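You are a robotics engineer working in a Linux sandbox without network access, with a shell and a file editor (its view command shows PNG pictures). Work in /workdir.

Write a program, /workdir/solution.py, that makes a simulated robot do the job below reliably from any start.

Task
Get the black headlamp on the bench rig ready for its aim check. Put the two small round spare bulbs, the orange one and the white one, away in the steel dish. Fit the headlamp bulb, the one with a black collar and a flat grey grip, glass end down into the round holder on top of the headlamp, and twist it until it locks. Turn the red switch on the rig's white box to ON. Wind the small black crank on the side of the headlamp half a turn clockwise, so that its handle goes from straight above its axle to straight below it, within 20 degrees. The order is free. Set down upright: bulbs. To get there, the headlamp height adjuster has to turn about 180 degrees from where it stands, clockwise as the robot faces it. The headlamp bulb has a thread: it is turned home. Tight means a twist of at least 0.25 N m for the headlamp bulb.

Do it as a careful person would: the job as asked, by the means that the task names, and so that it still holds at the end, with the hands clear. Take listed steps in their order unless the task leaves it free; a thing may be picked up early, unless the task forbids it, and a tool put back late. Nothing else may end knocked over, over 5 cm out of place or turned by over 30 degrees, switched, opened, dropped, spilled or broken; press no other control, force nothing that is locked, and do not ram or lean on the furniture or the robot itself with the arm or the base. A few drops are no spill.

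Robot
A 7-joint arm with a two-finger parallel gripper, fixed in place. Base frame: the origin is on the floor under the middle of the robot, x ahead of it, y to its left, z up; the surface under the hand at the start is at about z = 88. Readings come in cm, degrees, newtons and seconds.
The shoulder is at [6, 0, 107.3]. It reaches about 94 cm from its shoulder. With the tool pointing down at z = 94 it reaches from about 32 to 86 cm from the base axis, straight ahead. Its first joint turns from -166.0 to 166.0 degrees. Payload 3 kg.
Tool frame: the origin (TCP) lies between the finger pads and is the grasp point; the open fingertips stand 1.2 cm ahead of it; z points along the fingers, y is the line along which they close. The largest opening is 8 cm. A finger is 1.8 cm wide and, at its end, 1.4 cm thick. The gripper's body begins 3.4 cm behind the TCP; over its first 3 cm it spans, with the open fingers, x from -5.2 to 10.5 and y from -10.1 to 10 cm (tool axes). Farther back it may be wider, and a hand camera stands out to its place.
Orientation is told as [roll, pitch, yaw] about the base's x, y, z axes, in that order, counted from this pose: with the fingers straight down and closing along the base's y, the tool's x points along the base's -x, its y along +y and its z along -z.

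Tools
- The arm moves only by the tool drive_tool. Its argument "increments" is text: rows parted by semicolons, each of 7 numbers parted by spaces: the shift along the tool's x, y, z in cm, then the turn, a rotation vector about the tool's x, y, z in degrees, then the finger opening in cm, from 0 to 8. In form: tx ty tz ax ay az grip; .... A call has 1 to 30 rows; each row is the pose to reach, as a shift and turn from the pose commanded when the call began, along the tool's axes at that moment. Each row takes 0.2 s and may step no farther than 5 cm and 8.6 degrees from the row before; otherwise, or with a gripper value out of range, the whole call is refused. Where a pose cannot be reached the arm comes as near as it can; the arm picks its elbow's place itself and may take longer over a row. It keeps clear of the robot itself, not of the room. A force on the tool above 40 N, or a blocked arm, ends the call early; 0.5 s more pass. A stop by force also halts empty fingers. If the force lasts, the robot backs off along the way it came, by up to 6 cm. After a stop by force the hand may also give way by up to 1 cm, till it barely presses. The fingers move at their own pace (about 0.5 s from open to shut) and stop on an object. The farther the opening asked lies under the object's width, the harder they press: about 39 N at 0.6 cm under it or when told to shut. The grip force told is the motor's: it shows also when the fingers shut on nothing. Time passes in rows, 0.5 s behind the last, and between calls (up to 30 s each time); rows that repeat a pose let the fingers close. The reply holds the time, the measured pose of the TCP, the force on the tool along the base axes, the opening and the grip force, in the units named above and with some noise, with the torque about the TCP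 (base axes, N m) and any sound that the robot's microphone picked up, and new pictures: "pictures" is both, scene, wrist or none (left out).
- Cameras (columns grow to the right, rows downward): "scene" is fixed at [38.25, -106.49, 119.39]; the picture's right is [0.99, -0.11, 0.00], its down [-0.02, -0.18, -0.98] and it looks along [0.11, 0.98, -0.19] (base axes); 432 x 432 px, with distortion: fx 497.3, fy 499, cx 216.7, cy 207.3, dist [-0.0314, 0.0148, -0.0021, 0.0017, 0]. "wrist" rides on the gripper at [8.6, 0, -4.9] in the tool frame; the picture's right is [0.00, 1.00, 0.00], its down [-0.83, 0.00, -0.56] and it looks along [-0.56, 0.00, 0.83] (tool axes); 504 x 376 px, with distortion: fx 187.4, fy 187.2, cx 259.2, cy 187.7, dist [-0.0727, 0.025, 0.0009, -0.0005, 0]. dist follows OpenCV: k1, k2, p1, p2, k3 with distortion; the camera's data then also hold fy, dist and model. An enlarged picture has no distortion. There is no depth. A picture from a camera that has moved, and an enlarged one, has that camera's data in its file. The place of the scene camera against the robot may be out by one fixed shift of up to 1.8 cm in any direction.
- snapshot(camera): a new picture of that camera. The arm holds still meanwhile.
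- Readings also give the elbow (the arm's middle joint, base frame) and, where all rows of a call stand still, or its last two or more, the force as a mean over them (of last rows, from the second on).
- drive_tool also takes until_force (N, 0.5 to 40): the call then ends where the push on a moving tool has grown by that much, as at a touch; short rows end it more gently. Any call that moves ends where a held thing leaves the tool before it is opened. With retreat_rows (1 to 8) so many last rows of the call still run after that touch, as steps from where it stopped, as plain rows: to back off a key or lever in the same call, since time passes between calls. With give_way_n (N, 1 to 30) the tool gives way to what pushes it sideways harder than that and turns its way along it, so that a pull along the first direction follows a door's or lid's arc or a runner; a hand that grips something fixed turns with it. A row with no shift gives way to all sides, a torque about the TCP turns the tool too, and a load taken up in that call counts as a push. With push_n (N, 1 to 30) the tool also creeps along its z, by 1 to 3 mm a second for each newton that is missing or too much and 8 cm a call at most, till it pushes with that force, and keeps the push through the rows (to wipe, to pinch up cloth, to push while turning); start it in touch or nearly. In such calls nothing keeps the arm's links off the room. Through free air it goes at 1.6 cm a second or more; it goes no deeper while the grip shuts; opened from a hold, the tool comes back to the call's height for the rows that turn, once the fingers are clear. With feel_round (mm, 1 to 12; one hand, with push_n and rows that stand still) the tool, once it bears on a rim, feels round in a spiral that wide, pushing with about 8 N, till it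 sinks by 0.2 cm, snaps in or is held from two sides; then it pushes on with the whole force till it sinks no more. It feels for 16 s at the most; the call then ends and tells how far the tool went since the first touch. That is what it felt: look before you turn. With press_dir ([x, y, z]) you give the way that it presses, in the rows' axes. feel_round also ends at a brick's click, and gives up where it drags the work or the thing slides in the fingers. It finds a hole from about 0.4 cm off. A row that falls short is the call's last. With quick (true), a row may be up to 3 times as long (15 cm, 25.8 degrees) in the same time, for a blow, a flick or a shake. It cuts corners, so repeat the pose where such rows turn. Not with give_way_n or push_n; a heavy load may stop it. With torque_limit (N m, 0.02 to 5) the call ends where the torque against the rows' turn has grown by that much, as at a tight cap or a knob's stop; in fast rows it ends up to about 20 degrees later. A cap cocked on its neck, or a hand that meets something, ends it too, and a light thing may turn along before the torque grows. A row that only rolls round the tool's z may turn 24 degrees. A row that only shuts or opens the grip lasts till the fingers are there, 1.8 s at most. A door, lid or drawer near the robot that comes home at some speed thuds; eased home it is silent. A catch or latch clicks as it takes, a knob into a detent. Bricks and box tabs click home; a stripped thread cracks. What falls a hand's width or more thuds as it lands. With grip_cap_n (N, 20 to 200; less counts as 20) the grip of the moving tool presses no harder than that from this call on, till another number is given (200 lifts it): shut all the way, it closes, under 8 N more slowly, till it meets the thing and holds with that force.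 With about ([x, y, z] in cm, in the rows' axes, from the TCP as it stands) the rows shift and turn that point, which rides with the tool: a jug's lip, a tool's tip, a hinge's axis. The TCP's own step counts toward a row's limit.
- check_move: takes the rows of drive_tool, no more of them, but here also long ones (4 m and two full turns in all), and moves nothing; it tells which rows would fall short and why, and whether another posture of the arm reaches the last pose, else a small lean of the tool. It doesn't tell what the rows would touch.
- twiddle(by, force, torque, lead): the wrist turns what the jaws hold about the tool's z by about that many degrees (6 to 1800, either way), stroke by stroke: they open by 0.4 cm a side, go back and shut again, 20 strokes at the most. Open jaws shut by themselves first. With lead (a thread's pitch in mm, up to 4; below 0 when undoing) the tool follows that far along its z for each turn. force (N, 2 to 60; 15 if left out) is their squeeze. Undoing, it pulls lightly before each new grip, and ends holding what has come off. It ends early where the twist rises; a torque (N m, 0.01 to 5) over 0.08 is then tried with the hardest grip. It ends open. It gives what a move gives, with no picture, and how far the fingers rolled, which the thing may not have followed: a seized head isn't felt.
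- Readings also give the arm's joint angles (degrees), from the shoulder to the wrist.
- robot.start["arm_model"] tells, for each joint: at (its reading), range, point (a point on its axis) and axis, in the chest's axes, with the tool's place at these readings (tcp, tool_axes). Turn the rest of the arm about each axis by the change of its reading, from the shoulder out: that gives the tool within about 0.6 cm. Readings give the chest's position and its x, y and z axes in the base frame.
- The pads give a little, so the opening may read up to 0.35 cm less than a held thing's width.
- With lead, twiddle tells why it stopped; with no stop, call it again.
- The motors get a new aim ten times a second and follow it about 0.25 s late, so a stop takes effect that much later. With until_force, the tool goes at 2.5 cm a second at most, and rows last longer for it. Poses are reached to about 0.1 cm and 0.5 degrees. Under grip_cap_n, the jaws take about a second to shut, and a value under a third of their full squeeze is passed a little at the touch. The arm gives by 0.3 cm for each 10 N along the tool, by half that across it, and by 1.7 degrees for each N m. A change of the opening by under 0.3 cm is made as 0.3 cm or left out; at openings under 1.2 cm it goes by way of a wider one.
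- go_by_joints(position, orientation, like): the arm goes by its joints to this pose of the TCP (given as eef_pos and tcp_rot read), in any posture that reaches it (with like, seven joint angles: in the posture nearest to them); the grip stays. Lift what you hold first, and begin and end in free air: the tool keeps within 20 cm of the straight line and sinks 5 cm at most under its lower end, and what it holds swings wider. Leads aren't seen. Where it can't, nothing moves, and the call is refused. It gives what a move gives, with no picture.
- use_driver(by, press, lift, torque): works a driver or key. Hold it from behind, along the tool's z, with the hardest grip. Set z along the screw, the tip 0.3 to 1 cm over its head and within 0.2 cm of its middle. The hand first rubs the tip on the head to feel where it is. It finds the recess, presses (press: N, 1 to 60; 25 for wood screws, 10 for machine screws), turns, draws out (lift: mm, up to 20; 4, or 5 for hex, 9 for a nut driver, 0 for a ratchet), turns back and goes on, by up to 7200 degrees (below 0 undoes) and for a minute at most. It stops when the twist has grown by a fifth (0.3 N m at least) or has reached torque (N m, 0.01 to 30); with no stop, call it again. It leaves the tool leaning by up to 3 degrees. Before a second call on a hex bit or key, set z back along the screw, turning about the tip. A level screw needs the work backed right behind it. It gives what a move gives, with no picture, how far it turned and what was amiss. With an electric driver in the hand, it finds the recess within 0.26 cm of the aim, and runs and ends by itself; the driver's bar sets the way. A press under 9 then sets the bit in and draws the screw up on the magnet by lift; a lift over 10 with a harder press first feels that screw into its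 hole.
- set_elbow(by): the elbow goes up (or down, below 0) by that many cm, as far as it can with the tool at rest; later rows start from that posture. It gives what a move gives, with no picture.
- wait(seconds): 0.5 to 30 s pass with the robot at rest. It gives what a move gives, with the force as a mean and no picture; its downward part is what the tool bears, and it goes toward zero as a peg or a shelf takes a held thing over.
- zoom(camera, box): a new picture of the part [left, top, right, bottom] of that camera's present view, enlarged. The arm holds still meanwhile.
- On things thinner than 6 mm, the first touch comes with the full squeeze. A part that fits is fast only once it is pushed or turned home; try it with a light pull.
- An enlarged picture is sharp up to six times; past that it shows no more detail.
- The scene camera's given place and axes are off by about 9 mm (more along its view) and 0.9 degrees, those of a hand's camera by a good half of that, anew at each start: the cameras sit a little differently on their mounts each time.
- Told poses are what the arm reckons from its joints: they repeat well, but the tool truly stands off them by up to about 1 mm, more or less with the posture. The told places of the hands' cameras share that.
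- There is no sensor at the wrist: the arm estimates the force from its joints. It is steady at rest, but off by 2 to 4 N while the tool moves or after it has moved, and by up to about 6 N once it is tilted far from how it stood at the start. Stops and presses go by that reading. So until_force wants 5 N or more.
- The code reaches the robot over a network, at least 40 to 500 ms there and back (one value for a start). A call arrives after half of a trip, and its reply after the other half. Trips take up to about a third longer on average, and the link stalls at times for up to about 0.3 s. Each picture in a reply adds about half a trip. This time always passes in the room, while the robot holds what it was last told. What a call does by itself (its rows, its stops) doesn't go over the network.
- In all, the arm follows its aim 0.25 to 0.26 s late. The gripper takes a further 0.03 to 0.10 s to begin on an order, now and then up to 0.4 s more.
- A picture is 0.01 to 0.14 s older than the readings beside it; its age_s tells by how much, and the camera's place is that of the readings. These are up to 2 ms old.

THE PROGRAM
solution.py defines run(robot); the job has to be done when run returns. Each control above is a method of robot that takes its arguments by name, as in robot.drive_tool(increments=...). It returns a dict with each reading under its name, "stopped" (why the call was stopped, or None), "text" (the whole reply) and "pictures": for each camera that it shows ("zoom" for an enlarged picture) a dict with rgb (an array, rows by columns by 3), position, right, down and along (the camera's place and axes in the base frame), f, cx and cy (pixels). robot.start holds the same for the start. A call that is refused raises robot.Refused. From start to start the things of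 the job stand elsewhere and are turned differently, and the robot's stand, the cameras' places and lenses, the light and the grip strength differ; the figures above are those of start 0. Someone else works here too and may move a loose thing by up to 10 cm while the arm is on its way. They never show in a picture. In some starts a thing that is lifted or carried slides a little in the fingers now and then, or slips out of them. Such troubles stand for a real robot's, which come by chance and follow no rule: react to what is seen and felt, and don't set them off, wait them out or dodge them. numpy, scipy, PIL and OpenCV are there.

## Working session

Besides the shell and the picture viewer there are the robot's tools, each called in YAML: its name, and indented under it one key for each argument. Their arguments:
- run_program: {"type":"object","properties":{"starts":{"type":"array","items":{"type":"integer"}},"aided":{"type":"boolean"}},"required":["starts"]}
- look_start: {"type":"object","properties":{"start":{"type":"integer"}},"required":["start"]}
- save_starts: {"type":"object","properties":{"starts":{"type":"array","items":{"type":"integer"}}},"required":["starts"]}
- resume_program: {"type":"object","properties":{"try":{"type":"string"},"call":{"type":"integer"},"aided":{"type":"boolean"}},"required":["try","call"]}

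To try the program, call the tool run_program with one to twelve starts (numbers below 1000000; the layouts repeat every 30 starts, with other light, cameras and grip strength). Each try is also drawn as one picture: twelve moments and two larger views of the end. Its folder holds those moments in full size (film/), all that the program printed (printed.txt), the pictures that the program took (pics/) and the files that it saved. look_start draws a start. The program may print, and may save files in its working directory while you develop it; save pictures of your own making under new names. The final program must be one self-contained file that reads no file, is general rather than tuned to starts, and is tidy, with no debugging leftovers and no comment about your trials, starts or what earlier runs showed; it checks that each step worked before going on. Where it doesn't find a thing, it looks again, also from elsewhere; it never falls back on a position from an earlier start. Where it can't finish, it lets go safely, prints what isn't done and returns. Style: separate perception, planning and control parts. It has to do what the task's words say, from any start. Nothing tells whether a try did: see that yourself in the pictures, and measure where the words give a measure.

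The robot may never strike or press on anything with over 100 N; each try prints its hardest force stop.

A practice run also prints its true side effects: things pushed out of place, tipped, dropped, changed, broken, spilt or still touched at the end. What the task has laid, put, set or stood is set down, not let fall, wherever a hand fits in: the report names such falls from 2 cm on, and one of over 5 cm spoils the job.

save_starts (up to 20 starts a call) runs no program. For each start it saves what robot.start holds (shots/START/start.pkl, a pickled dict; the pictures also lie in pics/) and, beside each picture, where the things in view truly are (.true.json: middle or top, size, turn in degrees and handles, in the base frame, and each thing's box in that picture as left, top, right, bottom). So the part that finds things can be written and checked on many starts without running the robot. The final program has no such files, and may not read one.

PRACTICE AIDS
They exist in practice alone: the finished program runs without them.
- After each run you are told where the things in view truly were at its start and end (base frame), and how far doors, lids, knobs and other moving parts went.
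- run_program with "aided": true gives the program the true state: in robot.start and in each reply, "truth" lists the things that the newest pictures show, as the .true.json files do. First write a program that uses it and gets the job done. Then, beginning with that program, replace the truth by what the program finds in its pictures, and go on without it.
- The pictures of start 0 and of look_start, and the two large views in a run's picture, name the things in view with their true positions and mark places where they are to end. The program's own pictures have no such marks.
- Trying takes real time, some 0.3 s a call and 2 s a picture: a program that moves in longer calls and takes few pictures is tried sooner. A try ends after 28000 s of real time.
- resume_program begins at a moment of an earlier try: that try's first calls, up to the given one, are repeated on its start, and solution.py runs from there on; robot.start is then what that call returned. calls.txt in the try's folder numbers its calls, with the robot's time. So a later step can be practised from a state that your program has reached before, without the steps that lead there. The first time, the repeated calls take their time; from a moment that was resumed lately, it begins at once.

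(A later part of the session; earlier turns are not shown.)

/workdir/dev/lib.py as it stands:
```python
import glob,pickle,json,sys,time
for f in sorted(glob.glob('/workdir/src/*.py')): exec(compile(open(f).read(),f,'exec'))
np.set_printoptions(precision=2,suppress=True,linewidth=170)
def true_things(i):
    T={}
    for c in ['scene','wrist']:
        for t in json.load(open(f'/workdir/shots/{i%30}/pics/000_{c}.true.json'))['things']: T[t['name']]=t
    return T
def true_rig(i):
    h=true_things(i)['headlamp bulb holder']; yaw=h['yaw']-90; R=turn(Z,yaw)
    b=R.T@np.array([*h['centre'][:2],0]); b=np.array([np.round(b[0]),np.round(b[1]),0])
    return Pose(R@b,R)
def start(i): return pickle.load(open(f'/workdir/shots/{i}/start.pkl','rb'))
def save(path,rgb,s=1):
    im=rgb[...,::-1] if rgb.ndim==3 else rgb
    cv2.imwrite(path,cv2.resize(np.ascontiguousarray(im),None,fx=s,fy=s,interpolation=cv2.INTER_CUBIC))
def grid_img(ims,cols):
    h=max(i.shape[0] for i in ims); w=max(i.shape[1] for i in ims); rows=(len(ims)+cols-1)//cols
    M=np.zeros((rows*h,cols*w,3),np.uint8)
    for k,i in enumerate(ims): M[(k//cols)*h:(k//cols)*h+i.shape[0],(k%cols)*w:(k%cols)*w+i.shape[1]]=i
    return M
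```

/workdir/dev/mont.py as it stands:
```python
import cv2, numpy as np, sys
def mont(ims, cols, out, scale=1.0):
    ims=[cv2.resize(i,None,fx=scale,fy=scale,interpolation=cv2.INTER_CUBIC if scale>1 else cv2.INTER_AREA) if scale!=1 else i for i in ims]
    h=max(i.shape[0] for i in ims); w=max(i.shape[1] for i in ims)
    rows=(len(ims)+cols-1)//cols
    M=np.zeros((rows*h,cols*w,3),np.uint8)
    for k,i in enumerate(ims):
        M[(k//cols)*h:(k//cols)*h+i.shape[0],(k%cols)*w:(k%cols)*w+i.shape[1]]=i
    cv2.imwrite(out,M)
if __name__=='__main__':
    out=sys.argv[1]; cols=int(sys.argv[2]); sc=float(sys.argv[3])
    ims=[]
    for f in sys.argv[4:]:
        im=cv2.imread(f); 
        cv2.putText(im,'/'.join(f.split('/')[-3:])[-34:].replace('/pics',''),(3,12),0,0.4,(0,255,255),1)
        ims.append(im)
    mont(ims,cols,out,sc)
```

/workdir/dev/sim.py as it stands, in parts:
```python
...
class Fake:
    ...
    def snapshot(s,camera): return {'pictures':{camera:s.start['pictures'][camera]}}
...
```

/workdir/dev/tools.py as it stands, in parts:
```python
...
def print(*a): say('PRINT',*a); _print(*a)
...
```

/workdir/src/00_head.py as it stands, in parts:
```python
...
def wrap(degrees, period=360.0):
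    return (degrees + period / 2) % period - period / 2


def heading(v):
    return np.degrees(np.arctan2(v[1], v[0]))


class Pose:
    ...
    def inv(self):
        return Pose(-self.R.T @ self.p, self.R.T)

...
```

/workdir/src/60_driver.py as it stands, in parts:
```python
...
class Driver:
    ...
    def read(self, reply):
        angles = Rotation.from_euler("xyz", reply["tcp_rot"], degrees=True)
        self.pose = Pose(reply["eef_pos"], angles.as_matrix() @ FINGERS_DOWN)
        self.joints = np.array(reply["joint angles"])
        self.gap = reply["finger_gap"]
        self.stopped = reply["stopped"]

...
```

run_program:
  starts: [230,231,232,233,234,235,236,237,238,239]

```text
start 230: the program ran to its end; ended at 329 s after 214 calls; force stops 0; side effects: none; picture: runs/046_start230/film.png
truly, at the start (base frame, cm): indicator bulb middle [33.3, -53.2, 89.2], turned -147.0 degrees; steel parts dish middle [23.4, -63.6, 90.1], turned 145.0 degrees; brake light bulb middle [40.1, -17.3, 89.2], turned 67.0 degrees; headlamp bulb holder middle [58.0, -65.1, 106.4], turned 45.0 degrees; headlamp rig switch middle [23.1, -78.3, 96.0], turned to 0.0 degrees (shut 0.0, open 90.0); headlamp height adjuster middle [45.7, -54.2, 101.3], turned to -0.0 degrees (shut 0.0, open 360.0); belt tension knob middle [67.7, -26.7, 106.0], turned to -0.0 degrees (shut 0.0, open 90.0); alternator rig switch middle [67.7, -26.7, 97.0], turned to 0.0 degrees (shut 0.0, open 90.0); alternator load dial middle [60.9, -33.4, 97.0], turned to 0.0 degrees (shut 0.0, open 120.0)
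truly, at the end (base frame, cm): indicator bulb middle [23.7, -60.2, 90.6], turned -91.0 degrees; steel parts dish middle [23.4, -63.6, 90.1], turned 145.0 degrees; brake light bulb middle [21.7, -66.3, 90.6], turned 59.0 degrees; headlamp bulb holder middle [58.0, -65.1, 106.4], turned 45.0 degrees; headlamp rig switch middle [23.1, -78.3, 96.0], turned to 90.0 degrees (shut 0.0, open 90.0); headlamp height adjuster middle [45.7, -54.1, 96.7], turned to 181.3 degrees (shut 0.0, open 360.0); headlamp bulb middle [58.0, -65.1, 108.4], turned 88.0 degrees; headlamp reflector middle [49.4, -69.8, 99.0], turned to 0.2 degrees (shut 0.0, open 360.0)
truly, parts that move: headlamp rig switch turns from 0 (shut) to 90 (open) degrees: 0 at the start, 0 to 90 on the way, 90 at the end; headlamp height adjuster turns from 0 (shut) to 360 (open) degrees: -0 at the start, -0.9 to 181.3 on the way, 181.3 at the end; belt tension knob turns from 0 (shut) to 90 (open) degrees: -0 at the start, -0 to -0 on the way, -0 at the end; alternator rig switch turns from 0 (shut) to 90 (open) degrees: 0 at the start, 0 to 0 on the way, 0 at the end; alternator load dial turns from 0 (shut) to 120 (open) degrees: 0 at the start, 0 to 0 on the way, 0 at the end; headlamp reflector turns from 0 (shut) to 360 (open) degrees: -0 at the start, -0 to 0.2 on the way, 0.2 at the end; battery load tester load 10 s button slides from 0 (shut) to 6 (open) mm: -0 at the start, -0 to -0 on the way, -0 at the end; pulley drawer slides from 0 (shut) to 400 (open) mm: 0 at the start, 0 to 0 on the way, 0 at the end
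Trying to put the orange bulb away: the fingers missed the orange bulb.
The headlamp is ready for its aim check.

start 231: the program ran to its end; ended at 302 s after 188 calls; force stops 0; side effects: none; picture: runs/046_start231/film.png
truly, at the start (base frame, cm): indicator bulb middle [42.3, 47.1, 89.2], turned -172.0 degrees; steel parts dish middle [42.8, 13.9, 90.1], turned -162.0 degrees; brake light bulb middle [27.7, 46.7, 89.2], turned 31.0 degrees; headlamp bulb holder middle [58.0, 58.0, 106.4], turned 135.0 degrees; headlamp rig switch middle [71.2, 23.1, 96.0], turned to 0.0 degrees (shut 0.0, open 90.0); headlamp height adjuster middle [47.1, 45.7, 101.3], turned to -0.0 degrees (shut 0.0, open 360.0); headlamp bulb middle [38.9, 31.8, 91.1], turned -45.0 degrees
truly, at the end (base frame, cm): indicator bulb middle [40.3, 15.4, 90.6], turned -31.0 degrees; steel parts dish middle [42.8, 13.9, 90.1], turned -162.0 degrees; brake light bulb middle [45.6, 12.2, 90.6], turned 150.0 degrees; headlamp bulb holder middle [58.0, 58.0, 106.4], turned 135.0 degrees; headlamp rig switch middle [71.2, 23.1, 96.0], turned to 90.0 degrees (shut 0.0, open 90.0); headlamp height adjuster middle [47.1, 45.7, 96.7], turned to 180.8 degrees (shut 0.0, open 360.0); headlamp bulb middle [58.0, 58.0, 108.4], turned -176.0 degrees; headlamp reflector middle [62.7, 49.4, 99.0], turned to 0.2 degrees (shut 0.0, open 360.0)
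truly, parts that move: headlamp rig switch turns from 0 (shut) to 90 (open) degrees: 0 at the start, 0 to 90 on the way, 90 at the end; headlamp height adjuster turns from 0 (shut) to 360 (open) degrees: -0 at the start, -1.9 to 180.8 on the way, 180.8 at the end; headlamp reflector turns from 0 (shut) to 360 (open) degrees: -0 at the start, -0 to 0.2 on the way, 0.2 at the end; battery load tester load 10 s button slides from 0 (shut) to 6 (open) mm: -0 at the start, -0 to -0 on the way, -0 at the end; pulley drawer slides from 0 (shut) to 400 (open) mm: 0 at the start, 0 to 0 on the way, 0 at the end; alternator load dial turns from 0 (shut) to 120 (open) degrees: 0 at the start, 0 to 0 on the way, 0 at the end; alternator rig switch turns from 0 (shut) to 90 (open) degrees: 0 at the start, 0 to 0 on the way, 0 at the end; belt tension knob turns from 0 (shut) to 90 (open) degrees: -0 at the start, -0 to -0 on the way, -0 at the end
The headlamp is ready for its aim check.

start 232: the program ran to its end; ended at 332 s after 211 calls; force stops 0; side effects: none; picture: runs/046_start232/film.png
truly, at the start (base frame, cm): indicator bulb middle [65.8, -1.6, 89.2], turned -124.0 degrees; steel parts dish middle [51.3, -34.2, 90.1], turned 11.0 degrees; brake light bulb middle [55.0, 12.6, 89.2], turned -48.0 degrees; headlamp bulb holder middle [87.0, 5.0, 106.4], turned 90.0 degrees; headlamp rig switch middle [71.7, -29.0, 96.0], turned to 0.0 degrees (shut 0.0, open 90.0); headlamp height adjuster middle [70.6, 4.0, 101.3], turned to -0.0 degrees (shut 0.0, open 360.0)
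truly, at the end (base frame, cm): indicator bulb middle [50.1, -31.7, 90.6], turned -61.0 degrees; steel parts dish middle [51.3, -34.2, 90.1], turned 11.0 degrees; brake light bulb middle [53.1, -36.9, 90.6], turned 124.0 degrees; headlamp bulb holder middle [87.0, 5.0, 106.4], turned 90.0 degrees; headlamp rig switch middle [71.7, -29.0, 96.0], turned to 90.0 degrees (shut 0.0, open 90.0); headlamp height adjuster middle [70.6, 4.0, 96.7], turned to 180.3 degrees (shut 0.0, open 360.0); headlamp bulb middle [87.0, 5.0, 108.4], turned 146.0 degrees; headlamp reflector middle [84.3, -4.4, 99.0], turned to 0.2 degrees (shut 0.0, open 360.0)
truly, parts that move: headlamp rig switch turns from 0 (shut) to 90 (open) degrees: 0 at the start, 0 to 90 on the way, 90 at the end; headlamp height adjuster turns from 0 (shut) to 360 (open) degrees: -0 at the start, -0.5 to 180.3 on the way, 180.3 at the end; alternator load dial turns from 0 (shut) to 120 (open) degrees: 0 at the start, 0 to 0 on the way, 0 at the end; headlamp reflector turns from 0 (shut) to 360 (open) degrees: -0 at the start, -0 to 0.2 on the way, 0.2 at the end; pulley drawer slides from 0 (shut) to 400 (open) mm: 0 at the start, 0 to 0 on the way, 0 at the end; belt tension knob turns from 0 (shut) to 90 (open) degrees: -0 at the start, -0 to -0 on the way, -0 at the end; alternator rig switch turns from 0 (shut) to 90 (open) degrees: 0 at the start, 0 to 0 on the way, 0 at the end; belt guard turns from 0 (shut) to 100 (open) degrees: 0 at the start, 0 to 0 on the way, 0 at the end
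Trying to put the white bulb away: the white bulb slipped out of the fingers.
The headlamp is ready for its aim check.

start 233: the program ran to its end; ended at 334 s after 195 calls; force stops 0; side effects: none; picture: runs/046_start233/film.png
truly, at the start (base frame, cm): indicator bulb middle [9.5, 43.1, 89.2], turned 23.0 degrees; steel parts dish middle [58.8, 1.0, 90.1], turned 133.0 degrees; brake light bulb middle [28.2, 34.4, 89.2], turned -51.0 degrees; headlamp bulb holder middle [61.5, 54.4, 106.4], turned 135.0 degrees; headlamp rig switch middle [74.7, 19.6, 96.0], turned to 0.0 degrees (shut 0.0, open 90.0); headlamp height adjuster middle [50.6, 42.1, 101.3], turned to -0.0 degrees (shut 0.0, open 360.0); belt tension knob middle [23.1, 64.1, 106.0], turned to -0.0 degrees (shut 0.0, open 90.0); alternator load dial middle [29.8, 57.4, 97.0], turned to 0.0 degrees (shut 0.0, open 120.0); alternator rig switch middle [23.1, 64.1, 97.0], turned to 0.0 degrees (shut 0.0, open 90.0); rig alternator pulley middle [17.0, 82.0, 99.5], turned to 0.0 degrees (shut 0.0, open 360.0); headlamp bulb middle [42.4, 28.3, 91.1], turned -45.0 degrees
truly, at the end (base frame, cm): indicator bulb middle [56.0, 2.7, 90.6], turned -31.0 degrees; steel parts dish middle [58.8, 1.0, 90.1], turned 133.0 degrees; brake light bulb middle [61.6, -0.6, 90.6], turned 149.0 degrees; headlamp bulb holder middle [61.5, 54.4, 106.4], turned 135.0 degrees; headlamp rig switch middle [74.7, 19.6, 96.0], turned to 90.0 degrees (shut 0.0, open 90.0); headlamp height adjuster middle [50.6, 42.2, 96.7], turned to 181.1 degrees (shut 0.0, open 360.0); headlamp bulb middle [61.5, 54.4, 108.4], turned -175.0 degrees; headlamp reflector middle [66.2, 45.9, 99.0], turned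 to 0.2 degrees (shut 0.0, open 360.0)
truly, parts that move: headlamp rig switch turns from 0 (shut) to 90 (open) degrees: 0 at the start, 0 to 90 on the way, 90 at the end; headlamp height adjuster turns from 0 (shut) to 360 (open) degrees: -0 at the start, -0.7 to 181.1 on the way, 181.1 at the end; belt tension knob turns from 0 (shut) to 90 (open) degrees: -0 at the start, -0 to -0 on the way, -0 at the end; alternator load dial turns from 0 (shut) to 120 (open) degrees: 0 at the start, 0 to 0 on the way, 0 at the end; alternator rig switch turns from 0 (shut) to 90 (open) degrees: 0 at the start, 0 to 0 on the way, 0 at the end; rig alternator pulley turns from 0 (shut) to 360 (open) degrees: 0 at the start, 0 to 0 on the way, 0 at the end; headlamp reflector turns from 0 (shut) to 360 (open) degrees: -0 at the start, -0 to 0.2 on the way, 0.2 at the end; battery load tester load 10 s button slides from 0 (shut) to 6 (open) mm: -0 at the start, -0 to -0 on the way, -0 at the end
The headlamp is ready for its aim check.

start 234: the program ran to its end; ended at 272 s after 181 calls; force stops 0; side effects: none; picture: runs/046_start234/film.png
truly, at the start (base frame, cm): indicator bulb middle [35.6, 36.4, 89.2], turned -3.0 degrees; steel parts dish middle [70.3, 6.4, 90.1], turned -109.0 degrees; brake light bulb middle [37.9, 18.4, 89.2], turned -96.0 degrees; headlamp bulb holder middle [72.1, 43.8, 106.4], turned 135.0 degrees; headlamp rig switch middle [85.4, 9.0, 96.0], turned to 0.0 degrees (shut 0.0, open 90.0); headlamp height adjuster middle [61.2, 31.5, 101.3], turned to -0.0 degrees (shut 0.0, open 360.0); belt tension knob middle [33.7, 53.5, 106.0], turned to -0.0 degrees (shut 0.0, open 90.0); alternator load dial middle [40.5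, 46.8, 97.0], turned to 0.0 degrees (shut 0.0, open 120.0); alternator rig switch middle [33.7, 53.5, 97.0], turned to 0.0 degrees (shut 0.0, open 90.0)
truly, at the end (base frame, cm): indicator bulb middle [67.4, 4.8, 90.6], turned 33.0 degrees; steel parts dish middle [70.3, 6.4, 90.1], turned -109.0 degrees; brake light bulb middle [72.8, 8.1, 90.6], turned -152.0 degrees; headlamp bulb holder middle [72.1, 43.8, 106.4], turned 135.0 degrees; headlamp rig switch middle [85.3, 9.0, 96.0], turned to 90.0 degrees (shut 0.0, open 90.0); headlamp height adjuster middle [61.2, 31.6, 96.7], turned to 180.7 degrees (shut 0.0, open 360.0); headlamp bulb middle [72.1, 43.8, 108.4], turned 178.0 degrees; headlamp reflector middle [76.8, 35.3, 99.0], turned to 0.2 degrees (shut 0.0, open 360.0)
truly, parts that move: headlamp rig switch turns from 0 (shut) to 90 (open) degrees: 0 at the start, 0 to 90 on the way, 90 at the end; headlamp height adjuster turns from 0 (shut) to 360 (open) degrees: -0 at the start, -1.3 to 180.7 on the way, 180.7 at the end; belt tension knob turns from 0 (shut) to 90 (open) degrees: -0 at the start, -0 to -0 on the way, -0 at the end; alternator load dial turns from 0 (shut) to 120 (open) degrees: 0 at the start, 0 to 0 on the way, 0 at the end; alternator rig switch turns from 0 (shut) to 90 (open) degrees: 0 at the start, 0 to 0 on the way, 0 at the end; headlamp reflector turns from 0 (shut) to 360 (open) degrees: -0 at the start, -0 to 0.2 on the way, 0.2 at the end; battery load tester load 10 s button slides from 0 (shut) to 6 (open) mm: -0 at the start, -0 to -0 on the way, -0 at the end; pulley drawer slides from 0 (shut) to 400 (open) mm: 0 at the start, 0 to 0 on the way, 0 at the end
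The headlamp is ready for its aim check.

start 235: the program ran to its end; ended at 370 s after 221 calls; force stops 0; side effects: none; picture: runs/046_start235/film.png
truly, at the start (base frame, cm): indicator bulb middle [21.6, 33.7, 89.2], turned 139.0 degrees; steel parts dish middle [67.5, 0.6, 90.1], turned -42.0 degrees; brake light bulb middle [50.0, 54.9, 89.2], turned -35.0 degrees; headlamp bulb holder middle [65.1, 50.9, 106.4], turned 135.0 degrees; headlamp rig switch middle [78.3, 16.0, 96.0], turned to 0.0 degrees (shut 0.0, open 90.0); headlamp height adjuster middle [54.2, 38.6, 101.3], turned to -0.0 degrees (shut 0.0, open 360.0); belt tension knob middle [26.7, 60.6, 106.0], turned to -0.0 degrees (shut 0.0, open 90.0); alternator load dial middle [33.4, 53.9, 97.0], turned to 0.0 degrees (shut 0.0, open 120.0); headlamp bulb middle [46.0, 24.7, 91.1], turned -45.0 degrees
truly, at the end (base frame, cm): indicator bulb middle [64.8, 2.1, 90.6], turned -32.0 degrees; steel parts dish middle [67.5, 0.6, 90.1], turned -42.0 degrees; brake light bulb middle [70.4, -1.0, 90.6], turned 150.0 degrees; headlamp bulb holder middle [65.1, 50.9, 106.4], turned 135.0 degrees; headlamp rig switch middle [78.3, 16.1, 96.0], turned to 90.0 degrees (shut 0.0, open 90.0); headlamp height adjuster middle [54.2, 38.6, 96.7], turned to 179.7 degrees (shut 0.0, open 360.0); headlamp bulb middle [65.1, 50.9, 108.4], turned -178.0 degrees; headlamp reflector middle [69.8, 42.3, 99.0], turned to 0.2 degrees (shut 0.0, open 360.0)
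truly, parts that move: headlamp rig switch turns from 0 (shut) to 90 (open) degrees: 0 at the start, 0 to 90 on the way, 90 at the end; headlamp height adjuster turns from 0 (shut) to 360 (open) degrees: -0 at the start, -0 to 179.7 on the way, 179.7 at the end; belt tension knob turns from 0 (shut) to 90 (open) degrees: -0 at the start, -0 to -0 on the way, -0 at the end; alternator load dial turns from 0 (shut) to 120 (open) degrees: 0 at the start, 0 to 0 on the way, 0 at the end; alternator rig switch turns from 0 (shut) to 90 (open) degrees: 0 at the start, 0 to 0 on the way, 0 at the end; headlamp reflector turns from 0 (shut) to 360 (open) degrees: -0 at the start, -0 to 0.2 on the way, 0.2 at the end; battery load tester load 10 s button slides from 0 (shut) to 6 (open) mm: -0 at the start, -0 to -0 on the way, -0 at the end; pulley drawer slides from 0 (shut) to 400 (open) mm: 0 at the start, 0 to 0 on the way, 0 at the end
The headlamp is ready for its aim check.

start 236: the program ran to its end; ended at 1367 s after 858 calls; force stops 0; side effects: headlamp bulb tipped; headlamp bulb on the floor; picture: runs/046_start236/film.png
truly, at the start (base frame, cm): indicator bulb middle [27.8, 37.4, 89.2], turned -12.0 degrees; steel parts dish middle [68.0, 7.5, 90.1], turned -63.0 degrees; brake light bulb middle [32.6, 29.1, 89.2], turned 175.0 degrees; headlamp bulb holder middle [65.1, 43.8, 106.4], turned 135.0 degrees; headlamp rig switch middle [78.3, 9.0, 96.0], turned to 0.0 degrees (shut 0.0, open 90.0); headlamp height adjuster middle [54.2, 31.5, 101.3], turned to -0.0 degrees (shut 0.0, open 360.0)
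truly, at the end (base frame, cm): indicator bulb middle [65.1, 9.2, 90.6], turned -30.0 degrees; steel parts dish middle [68.0, 7.5, 90.1], turned -63.0 degrees; brake light bulb middle [69.7, 4.9, 90.6], turned 164.0 degrees; headlamp bulb holder middle [65.1, 43.8, 106.4], turned 135.0 degrees; headlamp rig switch middle [78.3, 9.0, 96.0], turned to 90.0 degrees (shut 0.0, open 90.0); headlamp height adjuster middle [54.1, 31.6, 96.7], turned to 180.7 degrees (shut 0.0, open 360.0); headlamp reflector middle [69.8, 35.3, 99.0], turned to 0.2 degrees (shut 0.0, open 360.0)
truly, parts that move: headlamp rig switch turns from 0 (shut) to 90 (open) degrees: 0 at the start, 0 to 90 on the way, 90 at the end; headlamp height adjuster turns from 0 (shut) to 360 (open) degrees: -0 at the start, -0.2 to 180.7 on the way, 180.7 at the end; headlamp reflector turns from 0 (shut) to 360 (open) degrees: -0 at the start, -0 to 0.2 on the way, 0.2 at the end; battery load tester load 10 s button slides from 0 (shut) to 6 (open) mm: -0 at the start, -0 to -0 on the way, -0 at the end; alternator load dial turns from 0 (shut) to 120 (open) degrees: 0 at the start, 0 to 0 on the way, 0 at the end; belt tension knob turns from 0 (shut) to 90 (open) degrees: -0 at the start, -0 to -0 on the way, -0 at the end; alternator rig switch turns from 0 (shut) to 90 (open) degrees: 0 at the start, 0 to 0 on the way, 0 at the end; rig alternator pulley turns from 0 (shut) to 360 (open) degrees: 0 at the start, 0 to 0 on the way, 0 at the end
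Trying to fit the headlamp bulb: the arm stopped on its way (the held thing left the tool; the commanded pose is now the measured one).
Trying to fit the headlamp bulb: the headlamp bulb was not found.
Trying to fit the headlamp bulb: the headlamp bulb was not found.
Trying to fit the headlamp bulb: the hand has no room to draw the fallen bulb out.
Trying to fit the headlamp bulb: the fallen bulb was not found.
Trying to fit the headlamp bulb: the headlamp bulb was not found.
Trying to fit the headlamp bulb: the headlamp bulb was not found.
Trying to fit the headlamp bulb: the headlamp bulb was not found.
Trying to fit the headlamp bulb: the headlamp bulb was not found.
Not done: fit the headlamp bulb.

start 237: the program ran to its end; ended at 326 s after 203 calls; force stops 0; side effects: none; picture: runs/046_start237/film.png
truly, at the start (base frame, cm): indicator bulb middle [15.4, 53.7, 89.2], turned -113.0 degrees; steel parts dish middle [49.1, 22.7, 90.1], turned -45.0 degrees; brake light bulb middle [4.8, 61.5, 89.2], turned -165.0 degrees; headlamp bulb holder middle [58.0, 65.1, 106.4], turned 135.0 degrees; headlamp rig switch middle [71.2, 30.2, 96.0], turned to 0.0 degrees (shut 0.0, open 90.0); headlamp height adjuster middle [47.1, 52.7, 101.3], turned to -0.0 degrees (shut 0.0, open 360.0)
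truly, at the end (base frame, cm): indicator bulb middle [49.2, 25.8, 90.6], turned -91.0 degrees; steel parts dish middle [49.1, 22.7, 90.1], turned -45.0 degrees; brake light bulb middle [49.2, 19.6, 90.6], turned 88.0 degrees; headlamp bulb holder middle [58.0, 65.1, 106.4], turned 135.0 degrees; headlamp rig switch middle [71.2, 30.2, 96.0], turned to 90.0 degrees (shut 0.0, open 90.0); headlamp height adjuster middle [47.1, 52.8, 96.7], turned to 180.6 degrees (shut 0.0, open 360.0); headlamp bulb middle [58.0, 65.1, 108.4], turned -169.0 degrees; headlamp reflector middle [62.7, 56.5, 99.0], turned to 0.2 degrees (shut 0.0, open 360.0)
truly, parts that move: headlamp rig switch turns from 0 (shut) to 90 (open) degrees: 0 at the start, 0 to 90 on the way, 90 at the end; headlamp height adjuster turns from 0 (shut) to 360 (open) degrees: -0 at the start, -0 to 180.6 on the way, 180.6 at the end; headlamp reflector turns from 0 (shut) to 360 (open) degrees: -0 at the start, -0 to 0.2 on the way, 0.2 at the end; battery load tester load 10 s button slides from 0 (shut) to 6 (open) mm: -0 at the start, -0 to -0 on the way, -0 at the end; alternator load dial turns from 0 (shut) to 120 (open) degrees: 0 at the start, 0 to 0 on the way, 0 at the end; alternator rig switch turns from 0 (shut) to 90 (open) degrees: 0 at the start, 0 to 0 on the way, 0 at the end; belt tension knob turns from 0 (shut) to 90 (open) degrees: -0 at the start, -0 to -0 on the way, -0 at the end; rig alternator pulley turns from 0 (shut) to 360 (open) degrees: 0 at the start, 0 to 0 on the way, 0 at the end
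The headlamp is ready for its aim check.

start 238: the program ran to its end; ended at 332 s after 212 calls; force stops 0; side effects: none; picture: runs/046_start238/film.png
truly, at the start (base frame, cm): indicator bulb middle [30.2, 54.0, 89.2], turned 5.0 degrees; steel parts dish middle [50.5, 30.0, 90.1], turned -102.0 degrees; brake light bulb middle [12.0, 39.5, 89.2], turned 24.0 degrees; headlamp bulb holder middle [43.8, 72.1, 106.4], turned 135.0 degrees; headlamp rig switch middle [57.1, 37.3, 96.0], turned to 0.0 degrees (shut 0.0, open 90.0); headlamp height adjuster middle [32.9, 59.8, 101.3], turned to -0.0 degrees (shut 0.0, open 360.0); belt tension knob middle [5.5, 81.8, 106.0], turned to -0.0 degrees (shut 0.0, open 90.0); alternator load dial middle [12.2, 75.1, 97.0], turned to 0.0 degrees (shut 0.0, open 120.0); alternator rig switch middle [5.5, 81.8, 97.0], turned to 0.0 degrees (shut 0.0, open 90.0); headlamp bulb middle [24.7, 46.0, 91.1], turned -45.0 degrees
truly, at the end (base frame, cm): indicator bulb middle [52.0, 27.3, 90.6], turned 120.0 degrees; steel parts dish middle [50.5, 30.0, 90.1], turned -102.0 degrees; brake light bulb middle [48.0, 31.2, 90.6], turned 150.0 degrees; headlamp bulb holder middle [43.8, 72.1, 106.4], turned 135.0 degrees; headlamp rig switch middle [57.1, 37.3, 96.0], turned to 90.0 degrees (shut 0.0, open 90.0); headlamp height adjuster middle [32.9, 59.9, 96.7], turned to 181.5 degrees (shut 0.0, open 360.0); headlamp bulb middle [43.8, 72.1, 108.4], turned -166.0 degrees; headlamp reflector middle [48.6, 63.5, 99.0], turned to 0.2 degrees (shut 0.0, open 360.0)
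truly, parts that move: headlamp rig switch turns from 0 (shut) to 90 (open) degrees: 0 at the start, 0 to 90 on the way, 90 at the end; headlamp height adjuster turns from 0 (shut) to 360 (open) degrees: -0 at the start, -1.2 to 181.5 on the way, 181.5 at the end; belt tension knob turns from 0 (shut) to 90 (open) degrees: -0 at the start, -0 to -0 on the way, -0 at the end; alternator load dial turns from 0 (shut) to 120 (open) degrees: 0 at the start, 0 to 0 on the way, 0 at the end; alternator rig switch turns from 0 (shut) to 90 (open) degrees: 0 at the start, 0 to 0 on the way, 0 at the end; headlamp reflector turns from 0 (shut) to 360 (open) degrees: -0 at the start, -0 to 0.2 on the way, 0.2 at the end; battery load tester load 10 s button slides from 0 (shut) to 6 (open) mm: -0 at the start, -0 to -0 on the way, -0 at the end; rig alternator pulley turns from 0 (shut) to 360 (open) degrees: 0 at the start, 0 to 0 on the way, 0 at the end
The headlamp is ready for its aim check.

start 239: the program ran to its end; ended at 324 s after 183 calls; force stops 0; side effects: none; picture: runs/046_start239/film.png
truly, at the start (base frame, cm): indicator bulb middle [24.5, 23.8, 89.2], turned 86.0 degrees; steel parts dish middle [52.5, 1.1, 90.1], turned 104.0 degrees; brake light bulb middle [40.0, 32.2, 89.2], turned -147.0 degrees; headlamp bulb holder middle [61.5, 47.4, 106.4], turned 135.0 degrees; headlamp rig switch middle [74.7, 12.5, 96.0], turned to 0.0 degrees (shut 0.0, open 90.0); headlamp height adjuster middle [50.6, 35.1, 101.3], turned to -0.0 degrees (shut 0.0, open 360.0)
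truly, at the end (base frame, cm): indicator bulb middle [49.4, 1.1, 90.6], turned -1.0 degrees; steel parts dish middle [52.5, 1.1, 90.1], turned 104.0 degrees; brake light bulb middle [55.6, 1.0, 90.6], turned 179.0 degrees; headlamp bulb holder middle [61.5, 47.4, 106.4], turned 135.0 degrees; headlamp rig switch middle [74.7, 12.5, 96.0], turned to 90.0 degrees (shut 0.0, open 90.0); headlamp height adjuster middle [50.6, 35.1, 96.7], turned to 180.1 degrees (shut 0.0, open 360.0); headlamp bulb middle [61.5, 47.4, 108.4], turned -176.0 degrees; headlamp reflector middle [66.2, 38.8, 99.0], turned to 0.2 degrees (shut 0.0, open 360.0)
truly, parts that move: headlamp rig switch turns from 0 (shut) to 90 (open) degrees: 0 at the start, 0 to 90 on the way, 90 at the end; headlamp height adjuster turns from 0 (shut) to 360 (open) degrees: -0 at the start, -0.2 to 180.1 on the way, 180.1 at the end; belt tension knob turns from 0 (shut) to 90 (open) degrees: -0 at the start, -0 to -0 on the way, -0 at the end; alternator load dial turns from 0 (shut) to 120 (open) degrees: 0 at the start, 0 to 0 on the way, 0 at the end; headlamp reflector turns from 0 (shut) to 360 (open) degrees: -0 at the start, -0 to 0.2 on the way, 0.2 at the end; battery load tester load 10 s button slides from 0 (shut) to 6 (open) mm: -0 at the start, -0 to -0 on the way, -0 at the end; alternator rig switch turns from 0 (shut) to 90 (open) degrees: 0 at the start, 0 to 0 on the way, 0 at the end; rig alternator pulley turns from 0 (shut) to 360 (open) degrees: 0 at the start, 0 to 0 on the way, 0 at the end
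The headlamp is ready for its aim check.
```

```bash
cd /workdir && awk '$1>=34 && $1<=62' runs/046_start236/calls.txt | tr '\n' ';'; ls runs/046_start236/film | tr '\n' ' '; ls runs/046_start236/pics | grep png | head -40 | tr '\n' ' '
```

```text
34 47.1 s go_by_joints;35 47.3 s zoom;36 48.9 s go_by_joints;37 50.4 s go_by_joints;38 51.5 s go_by_joints;39 51.8 s zoom;40 68.8 s go_by_joints;41 71.1 s go_by_joints;42 71.3 s zoom;43 72.8 s drive_tool;44 76.6 s drive_tool;45 77.9 s drive_tool;46 80.2 s drive_tool;47 81.8 s go_by_joints;48 82.9 s drive_tool;49 85.2 s go_by_joints;50 87.4 s go_by_joints;51 87.7 s snapshot;52 90.7 s zoom;53 91.5 s zoom;54 91.8 s zoom;55 94.0 s go_by_joints;56 94.2 s snapshot;57 96.3 s go_by_joints;58 98.4 s go_by_joints;59 98.6 s snapshot;60 100.2 s go_by_joints;61 100.5 s snapshot;62 102.8 s go_by_joints;00_0s.png 01_36s.png 02_100s.png 03_147s.png 04_204s.png 05_329s.png 06_459s.png 07_707s.png 08_830s.png 09_976s.png 10_1203s.png 11_1367s.png 000_scene.png 000_wrist.png 002_wrist.png 004_wrist.png 007_wrist.png 009_wrist.png 012_wrist.png 015_wrist.png 018_wrist.png 021_wrist.png 025_wrist.png 029_wrist.png 031_wrist.png 035_wrist.png 039_zoom.png 043_zoom.png 047_zoom.png 051_zoom.png 063_wrist.png 064_zoom.png 065_zoom.png 066_zoom.png 069_wrist.png 072_wrist.png 075_wrist.png 078_wrist.png 082_wrist.png 086_wrist.png 089_wrist.png 093_wrist.png 097_zoom.png 098_wrist.png 099_zoom.png 101_zoom.png 102_wrist.png 105_zoom.png 106_wrist.png 107_zoom.png 110_wrist.png 113_wrist.png 
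```

View /workdir/runs/046_start236/film.png

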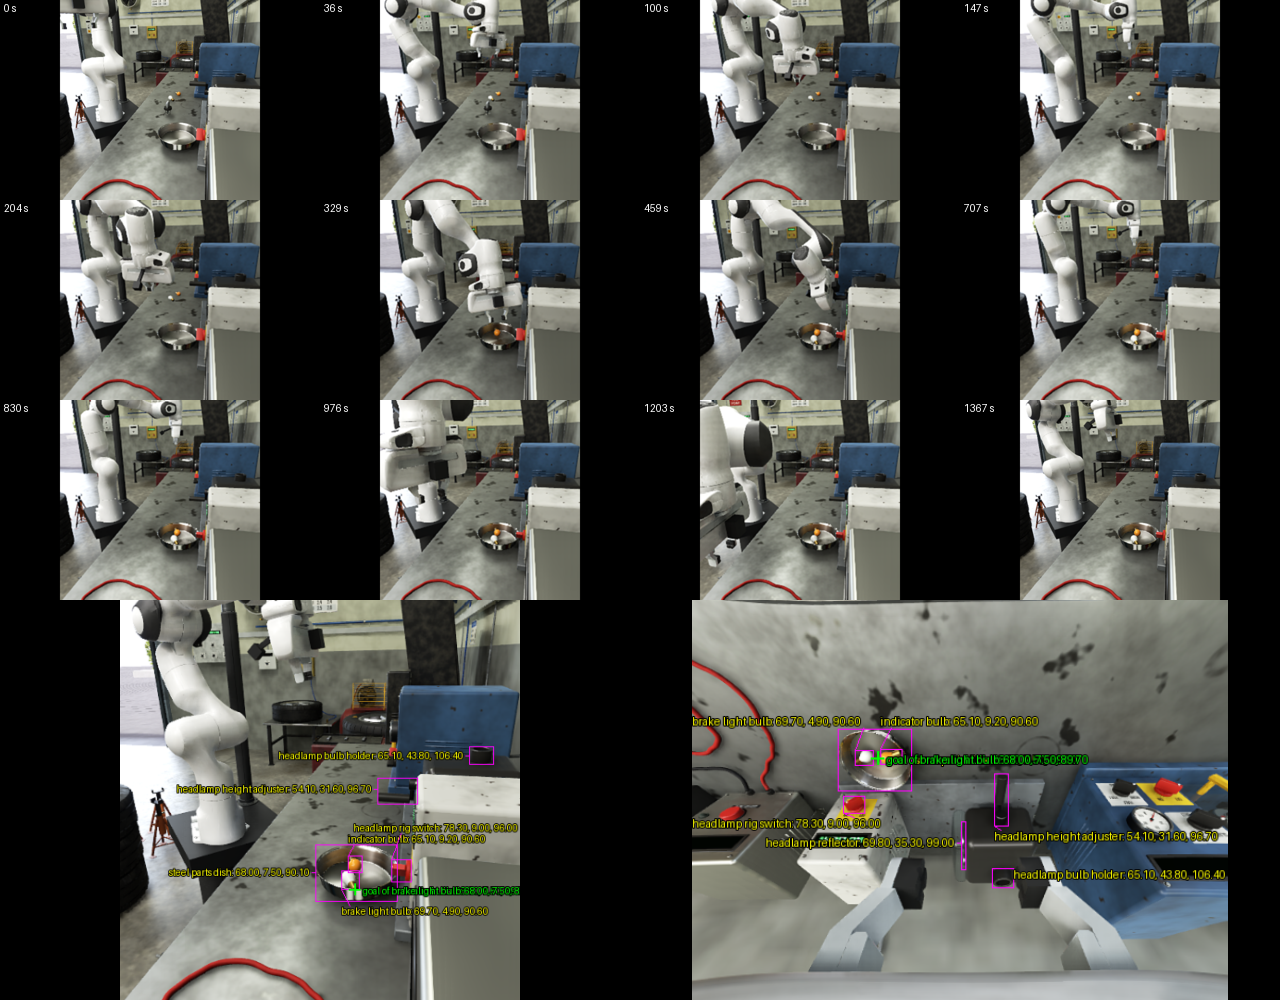

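```bash
cd /workdir && cat > solution.py <<'EOF'
def run(robot):
    print([l for l in robot.start["text"].split("\n") if l.startswith(("eef","tcp","ft_f","finger","stop","sound","joint a"))])
    print([(t["name"], t["centre"], t["tilt"]) for t in robot.snapshot(camera="wrist").get("truth", []) if t["name"] == "headlamp bulb"])
    robot.snapshot(camera="scene")
EOF
```

```text
(no output)
```

resume_program:
  try: "046_start236"
  call: 46
  aided: true

```text
start 236: the program ran to its end; ended at 81 s after 2 calls; force stops 0; side effects: headlamp bulb is still touched; picture: runs/047_start236/film.png
truly, at the start (base frame, cm): indicator bulb middle [27.8, 37.4, 89.2], turned -12.0 degrees; steel parts dish middle [68.0, 7.5, 90.1], turned -63.0 degrees; brake light bulb middle [32.6, 29.1, 89.2], turned 175.0 degrees; headlamp bulb holder middle [65.1, 43.8, 106.4], turned 135.0 degrees; headlamp rig switch middle [78.3, 9.0, 96.0], turned to 0.0 degrees (shut 0.0, open 90.0); headlamp height adjuster middle [54.2, 31.5, 101.3], turned to -0.0 degrees (shut 0.0, open 360.0)
truly, at the end (base frame, cm): indicator bulb middle [27.8, 37.4, 89.2], turned -12.0 degrees; steel parts dish middle [68.0, 7.5, 90.1], turned -63.0 degrees; brake light bulb middle [32.6, 29.1, 89.2], turned 175.0 degrees; headlamp bulb holder middle [65.1, 43.8, 106.4], turned 135.0 degrees; headlamp rig switch middle [78.3, 9.0, 96.0], turned to 0.0 degrees (shut 0.0, open 90.0); headlamp height adjuster middle [54.2, 31.5, 101.3], turned to -0.0 degrees (shut 0.0, open 360.0); headlamp bulb middle [45.9, 17.7, 98.2], turned -45.0 degrees; alternator load dial middle [33.4, 46.8, 97.0], turned to 0.0 degrees (shut 0.0, open 120.0); alternator rig switch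 middle [26.7, 53.5, 97.0], turned to 0.0 degrees (shut 0.0, open 90.0)
truly, parts that move: headlamp rig switch turns from 0 (shut) to 90 (open) degrees: 0 at the start, 0 to 0 on the way, 0 at the end; headlamp height adjuster turns from 0 (shut) to 360 (open) degrees: -0 at the start, -0 to -0 on the way, -0 at the end; headlamp reflector turns from 0 (shut) to 360 (open) degrees: -0 at the start, -0 to -0 on the way, -0 at the end; battery load tester load 10 s button slides from 0 (shut) to 6 (open) mm: -0 at the start, -0 to -0 on the way, -0 at the end; pulley drawer slides from 0 (shut) to 400 (open) mm: 0 at the start, 0 to 0 on the way, 0 at the end; alternator load dial turns from 0 (shut) to 120 (open) degrees: 0 at the start, 0 to 0 on the way, 0 at the end; alternator rig switch turns from 0 (shut) to 90 (open) degrees: 0 at the start, 0 to 0 on the way, 0 at the end
['eef_pos: [45.95, 17.65, 100.45]', 'tcp_rot: [-0.2, -20.1, 134.6]', 'ft_force: [-0.1, 0.8, -1.4]', 'finger_gap: 1.21', 'finger_force: 33.9', 'joint angles: [22.6, -9.0, -5.1, 138.4, 19.6, 61.3, -128.1]']
[('headlamp bulb', [45.9, 17.7, 98.2], 0)]
```

resume_program:
  try: "046_start236"
  call: 47
  aided: true

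```text
start 236: the program ran to its end; ended at 83 s after 2 calls; force stops 0; side effects: headlamp bulb tipped; headlamp bulb on the floor; picture: runs/048_start236/film.png
truly, at the start (base frame, cm): indicator bulb middle [27.8, 37.4, 89.2], turned -12.0 degrees; steel parts dish middle [68.0, 7.5, 90.1], turned -63.0 degrees; brake light bulb middle [32.6, 29.1, 89.2], turned 175.0 degrees; headlamp bulb holder middle [65.1, 43.8, 106.4], turned 135.0 degrees; headlamp rig switch middle [78.3, 9.0, 96.0], turned to 0.0 degrees (shut 0.0, open 90.0); headlamp height adjuster middle [54.2, 31.5, 101.3], turned to -0.0 degrees (shut 0.0, open 360.0)
truly, at the end (base frame, cm): indicator bulb middle [27.8, 37.4, 89.2], turned -12.0 degrees; steel parts dish middle [68.0, 7.5, 90.1], turned -63.0 degrees; brake light bulb middle [32.6, 29.1, 89.2], turned 175.0 degrees; headlamp bulb holder middle [65.1, 43.8, 106.4], turned 135.0 degrees; headlamp rig switch middle [78.3, 9.0, 96.0], turned to 0.0 degrees (shut 0.0, open 90.0); headlamp height adjuster middle [54.2, 31.5, 101.3], turned to -0.0 degrees (shut 0.0, open 360.0); alternator load dial middle [33.4, 46.8, 97.0], turned to 0.0 degrees (shut 0.0, open 120.0); alternator rig switch middle [26.7, 53.5, 97.0], turned to 0.0 degrees (shut 0.0, open 90.0); headlamp bulb middle [8.6, 33.0, 90.0], turned 138.0 degrees
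truly, parts that move: headlamp rig switch turns from 0 (shut) to 90 (open) degrees: 0 at the start, 0 to 0 on the way, 0 at the end; headlamp height adjuster turns from 0 (shut) to 360 (open) degrees: -0 at the start, -0 to -0 on the way, -0 at the end; alternator load dial turns from 0 (shut) to 120 (open) degrees: 0 at the start, 0 to 0 on the way, 0 at the end; alternator rig switch turns from 0 (shut) to 90 (open) degrees: 0 at the start, 0 to 0 on the way, 0 at the end
['eef_pos: [46.12, 17.69, 105.77]', 'tcp_rot: [-0.5, -19.8, 134.6]', 'ft_force: [-0.6, 0.7, 0.4]', 'finger_gap: 0.0', 'finger_force: 26.4', 'joint angles: [22.3, -12.9, -5.1, 134.4, 18.0, 68.3, -125.3]', 'stopped: the held thing left the tool; the commanded pose is now the measured one']
[('headlamp bulb', [23.3, 20.8, 90.1], 84)]
```

```bash
cd /workdir && cp dev/good_046.py solution.py && ls runs | tail -3
```

```text
046_start239
047_start236
048_start236
```

```bash
cd /workdir && python3 - <<'EOF'
exec(open('/workdir/dev/lib.py').read())
for i in range(30):
    T=true_things(i); rig=true_rig(i)
    for n in ('indicator bulb','brake light bulb'):
        if n in T:
            p=rig.inv()(T[n]['centre'])
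            if p[0]>-22: print(i,n,p,round(wrap(T[n]['yaw']-heading(rig.R[:,0]))),'robot at',rig.inv()([0,0,0])[:2])
EOF
sed -n 1,58p src/40_arm.py; ls runs/034_start217/pics | grep png | tr '\n' ' '; cat runs/034_start217/printed.txt
```

```text
0 brake light bulb [-17.7  13.1  89.2] 85 robot at [-82.  15.]
1 indicator bulb [-20.5   -6.34  89.2 ] -95 robot at [-77.  -5.]
1 brake light bulb [-11.8   13.81  89.2 ] -25 robot at [-77.  -5.]
5 brake light bulb [-18.4  16.5  89.2] 101 robot at [-72. -50.]
7 brake light bulb [-9.01 17.42 89.2 ] -180 robot at [-87.  10.]
11 brake light bulb [-21.21  16.58  89.2 ] -91 robot at [-77.  10.]
17 brake light bulb [-16.5  13.9  89.2] -48 robot at [-87.  -5.]
21 indicator bulb [-18.78   3.39  89.2 ] 143 robot at [-82.  -0.]
22 indicator bulb [-21.2  -6.6  89.2] -124 robot at [-87.  -5.]
25 brake light bulb [-7.82 13.46 89.2 ] -81 robot at [-82.  10.]


# ======================================================================================
# Planning
# ======================================================================================

def finger_spheres(opening):
    """Rows of x, y, z and radius, in the tool frame, that fill the fingers."""
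    parts = ((0.45, 0.75, 0.5), (0.95, 0.75, 0.5), (0.7, -0.1, 0.65),
             (1.1, -1.2, 0.65), (1.7, -2.2, 0.65), (1.9, -3.1, 0.7))
    return np.array([(x, side * (opening / 2 + out), z, radius)
                     for side in (-1, 1) for x in (-0.45, 0.45) for out, z, radius in parts])


def hand_spheres():
    """The same for the gripper's body, its camera and the flange."""
    rows = [(x, y, -4.9, 1.5) for x in (-0.7, 0.7) for y in np.linspace(-8.6, 8.6, 13)]
    rows += [(0, y, z, radius) for z, radius in ((-6.6, 2.6), (-8.6, 3.0))
             for y in np.linspace(radius - 10.3, 10.3 - radius, 8)]
    rows += [(-4.9, y, z, 0.4) for y in np.linspace(-1.85, 1.85, 5) for z in (-4.55, -6.2, -7.8)]
    rows += [(*(turn(Y, 34) @ corner + (9.25, 0, -6.5)), 0.55)
             for corner in itertools.product((-0.8, 0.8), repeat=3)]
    rows += [(7.2, 0, -7.5, 0.8), (5.8, 0, -8.2, 0.8), (4.4, 0, -8.9, 0.8)]
    rows += [(0, 0, z, 4.6) for z in (-13.5, -17, -20.7, -24.5)]
    rows += [(x, y, z, radius) for x in (-2.1, 0, 2.1)
             for y, z, radius in ((-5.6, -12.7, 2.1), (-7.8, -12.2, 1.5))]
    return np.array(rows + [(0, 8.6, -10.2, 2.0)])


HAND = hand_spheres()
NO_LOAD = np.empty((0, 4))
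MAST = np.array([-14.5, 17.0, 0.0])


def sight_spheres(opening):
    """The parts of the hand that its camera sees."""
    return np.vstack([finger_spheres(opening), HAND[(HAND[:, 0] < 1) & (HAND[:, 2] > -7)]])


def placed(spheres, poses):
    """The spheres at each of the poses."""
    centres = np.array([pose(spheres[:, :3]) for pose in poses])
    return np.dstack([centres, np.broadcast_to(spheres[:, 3], centres.shape[:2])])


def carried(name, held):
    """The spheres of a thing whose pose in the tool frame is `held`."""
    return placed(KINDS[name].spheres, [held])[0]


def lowest(spheres):
    return (spheres[..., 2] - spheres[..., 3]).min(-1)


def outside(beyond):
    """Signed distance from a box, given how far a point lies beyond it along each axis."""
    return np.linalg.norm(np.maximum(beyond, 0), axis=-1) + np.minimum(beyond.max(-1), 0)

000_scene.png 000_wrist.png 002_wrist.png 004_wrist.png 007_wrist.png 010_wrist.png 014_wrist.png 016_wrist.png 020_wrist.png 024_wrist.png 027_wrist.png 031_wrist.png 035_wrist.png 037_zoom.png 041_zoom.png 046_zoom.png 050_zoom.png 063_zoom.png 094_zoom.png 105_zoom.png 106_wrist.png 107_zoom.png 116_zoom.png 117_wrist.png 118_zoom.png 119_zoom.png 120_zoom.png 123_zoom.png 126_zoom.png 128_zoom.png 134_zoom.png 150_zoom.png 153_zoom.png 201_zoom.png 204_zoom.png 206_zoom.png 209_zoom.png 211_zoom.png 213_zoom.png 215_zoom.png 218_zoom.png 219_wrist.png 220_zoom.png 221_zoom.png 223_zoom.png Trying to put the white bulb away: the hand has no room to draw the white bulb out.
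Trying to put the white bulb away: the hand has no room to draw the white bulb out.
Trying to put the white bulb away: the hand has no room to draw the white bulb out.
Trying to put the white bulb away: the hand has no room to draw the white bulb out.
Trying to put the white bulb away: the hand has no room to draw the white bulb out.
Trying to put the white bulb away: the hand has no room to draw the white bulb out.
Trying to put the white bulb away: the hand has no room to draw the white bulb out.
Trying to put the white bulb away: the hand has no room to draw the white bulb out.
Trying to put the white bulb away: the hand has no room to draw the white bulb out.
Not done: put the white bulb away.
```

```bash
cd /workdir/runs/034_start217/pics && python3 /workdir/dev/mont.py /tmp/m1.png 2 1.2 000_scene.png 219_wrist.png 014_wrist.png 220_zoom.png; cat /workdir/dev/flank.py | head -70
```

```text
def fast_spheres(tr,tip,rig):
    R=Rotation.from_euler('ZY',np.column_stack([tr[:,0],-tr[:,1]]),degrees=True).as_matrix()@FINGERS_DOWN@Rotation.from_euler('x',tr[:,2:3],degrees=True).as_matrix()
    S=np.vstack([HAND,finger_spheres(8)]); C=np.einsum('nij,kj->nki',R,S[:,:3])
    p=np.asarray(tip)-R@np.array([-0.9,-5.4,1.0])
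    return np.dstack([rig(C+p[:,None]),np.broadcast_to(S[:,3],C.shape[:2])]),p,R
def edge_pose(room,tip,lift=0.3):
    def merit(tr):
        S=fast_spheres(tr,tip,room.rig)[0]
        return np.minimum(room.clearance(S,('bench',)),lowest(S)-88-lift)
    b,m=climb(merit,list(itertools.product(range(80,121,5),range(5,40,5),(-5,0,5,10))),(3,3,3),12,200,0.7)
    S,p,R=fast_spheres(b[None],tip,room.rig); return room.rig@Pose(p[0],R[0]),m,b
def go_(robot):
    robot.start=dict(robot.start,pictures=robot.snapshot(camera='wrist')['pictures']); driver=Driver(robot)
    rig=Pose((68.59,54.45,0),turn(Z,45)); room=Room(rig,np.array([6,0,107.3]))
    def state(tag):
        F=np.array(robot.last['ft_force'])@rig.R; T=np.array(robot.last['ft_torque'])@rig.R
        robot.snapshot(camera='wrist'); t=TRUTH['brake light bulb']; B=rig.inv()@true_pose('white bulb')
        say('BULB',tag,'edge',rig.inv()(driver.pose((-0.9,-5.4,1.0))),'F',F.round(0),T.round(1),'|',B.p[:2],'h%.0f'%heading(B.R[:,0]),'tilt',t['tilt'],t['foot_top_z']); return B
    B=state('start')
    if MODE=='top':
        for k in range(2):
            P,m,b=edge_pose(room,(B.p[0]+0.0,B.p[1]-0.1,90.6),0.9); say('BULB plan',m,b)
            driver.move(P.shifted(rig.R@(-4,0,1.5)),P.shifted(1.2*Z),step=0.5,until_force=8)
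            driver.move(P.shifted(-0.6*Z),step=0.15,until_force=6); state('touch'); Q=driver.pose
            for d in (0.4,0.8,1.2,1.6,2.0):
                driver.move(Q.shifted(rig.R@(-d,0,-0.15-0.12*d*d)),step=0.2,until_force=15); state('d%.1f'%d)
            driver.move(driver.pose.shifted(2*Z),step=0.5); B=state('up')
    else:
        for k in range(3):
            r=1.22; c=np.array([B.p[0],19-r,89.1]); th0=np.radians(12)
            def at(phi,press): return c+(-r*phi-(r-press)*np.sin(th0+phi),-(r-press)*np.cos(th0+phi),0)
            P,m,b=edge_pose(room,at(0,0)); say('BULB plan',m,b)
            driver.move(P.shifted(rig.R@(-3,-0.9,2.5)),P.shifted(rig.R@(-2.5,-0.9,0)),P.shifted(rig.R@(-1.5,-0.7,0)),step=0.5,until_force=8)
            driver.move(P.shifted(rig.R@(-0.5,-0.5,0)),P.shifted(rig.R@(0,0.15,0)),step=0.1,until_force=6); state('touch'); off=driver.pose.p-P.p
            for phi in (0,15,30,45,60):
                Q,m,b=edge_pose(room,at(np.radians(phi),0.13))
                driver.move(Q.shifted(off),step=0.15,swing=1.5,until_force=15); state('phi%d m%.2f'%(phi,m))
            driver.move(driver.pose.shifted(rig.R@(-1.0,-0.5,0)),step=0.5); B=state('off')
```

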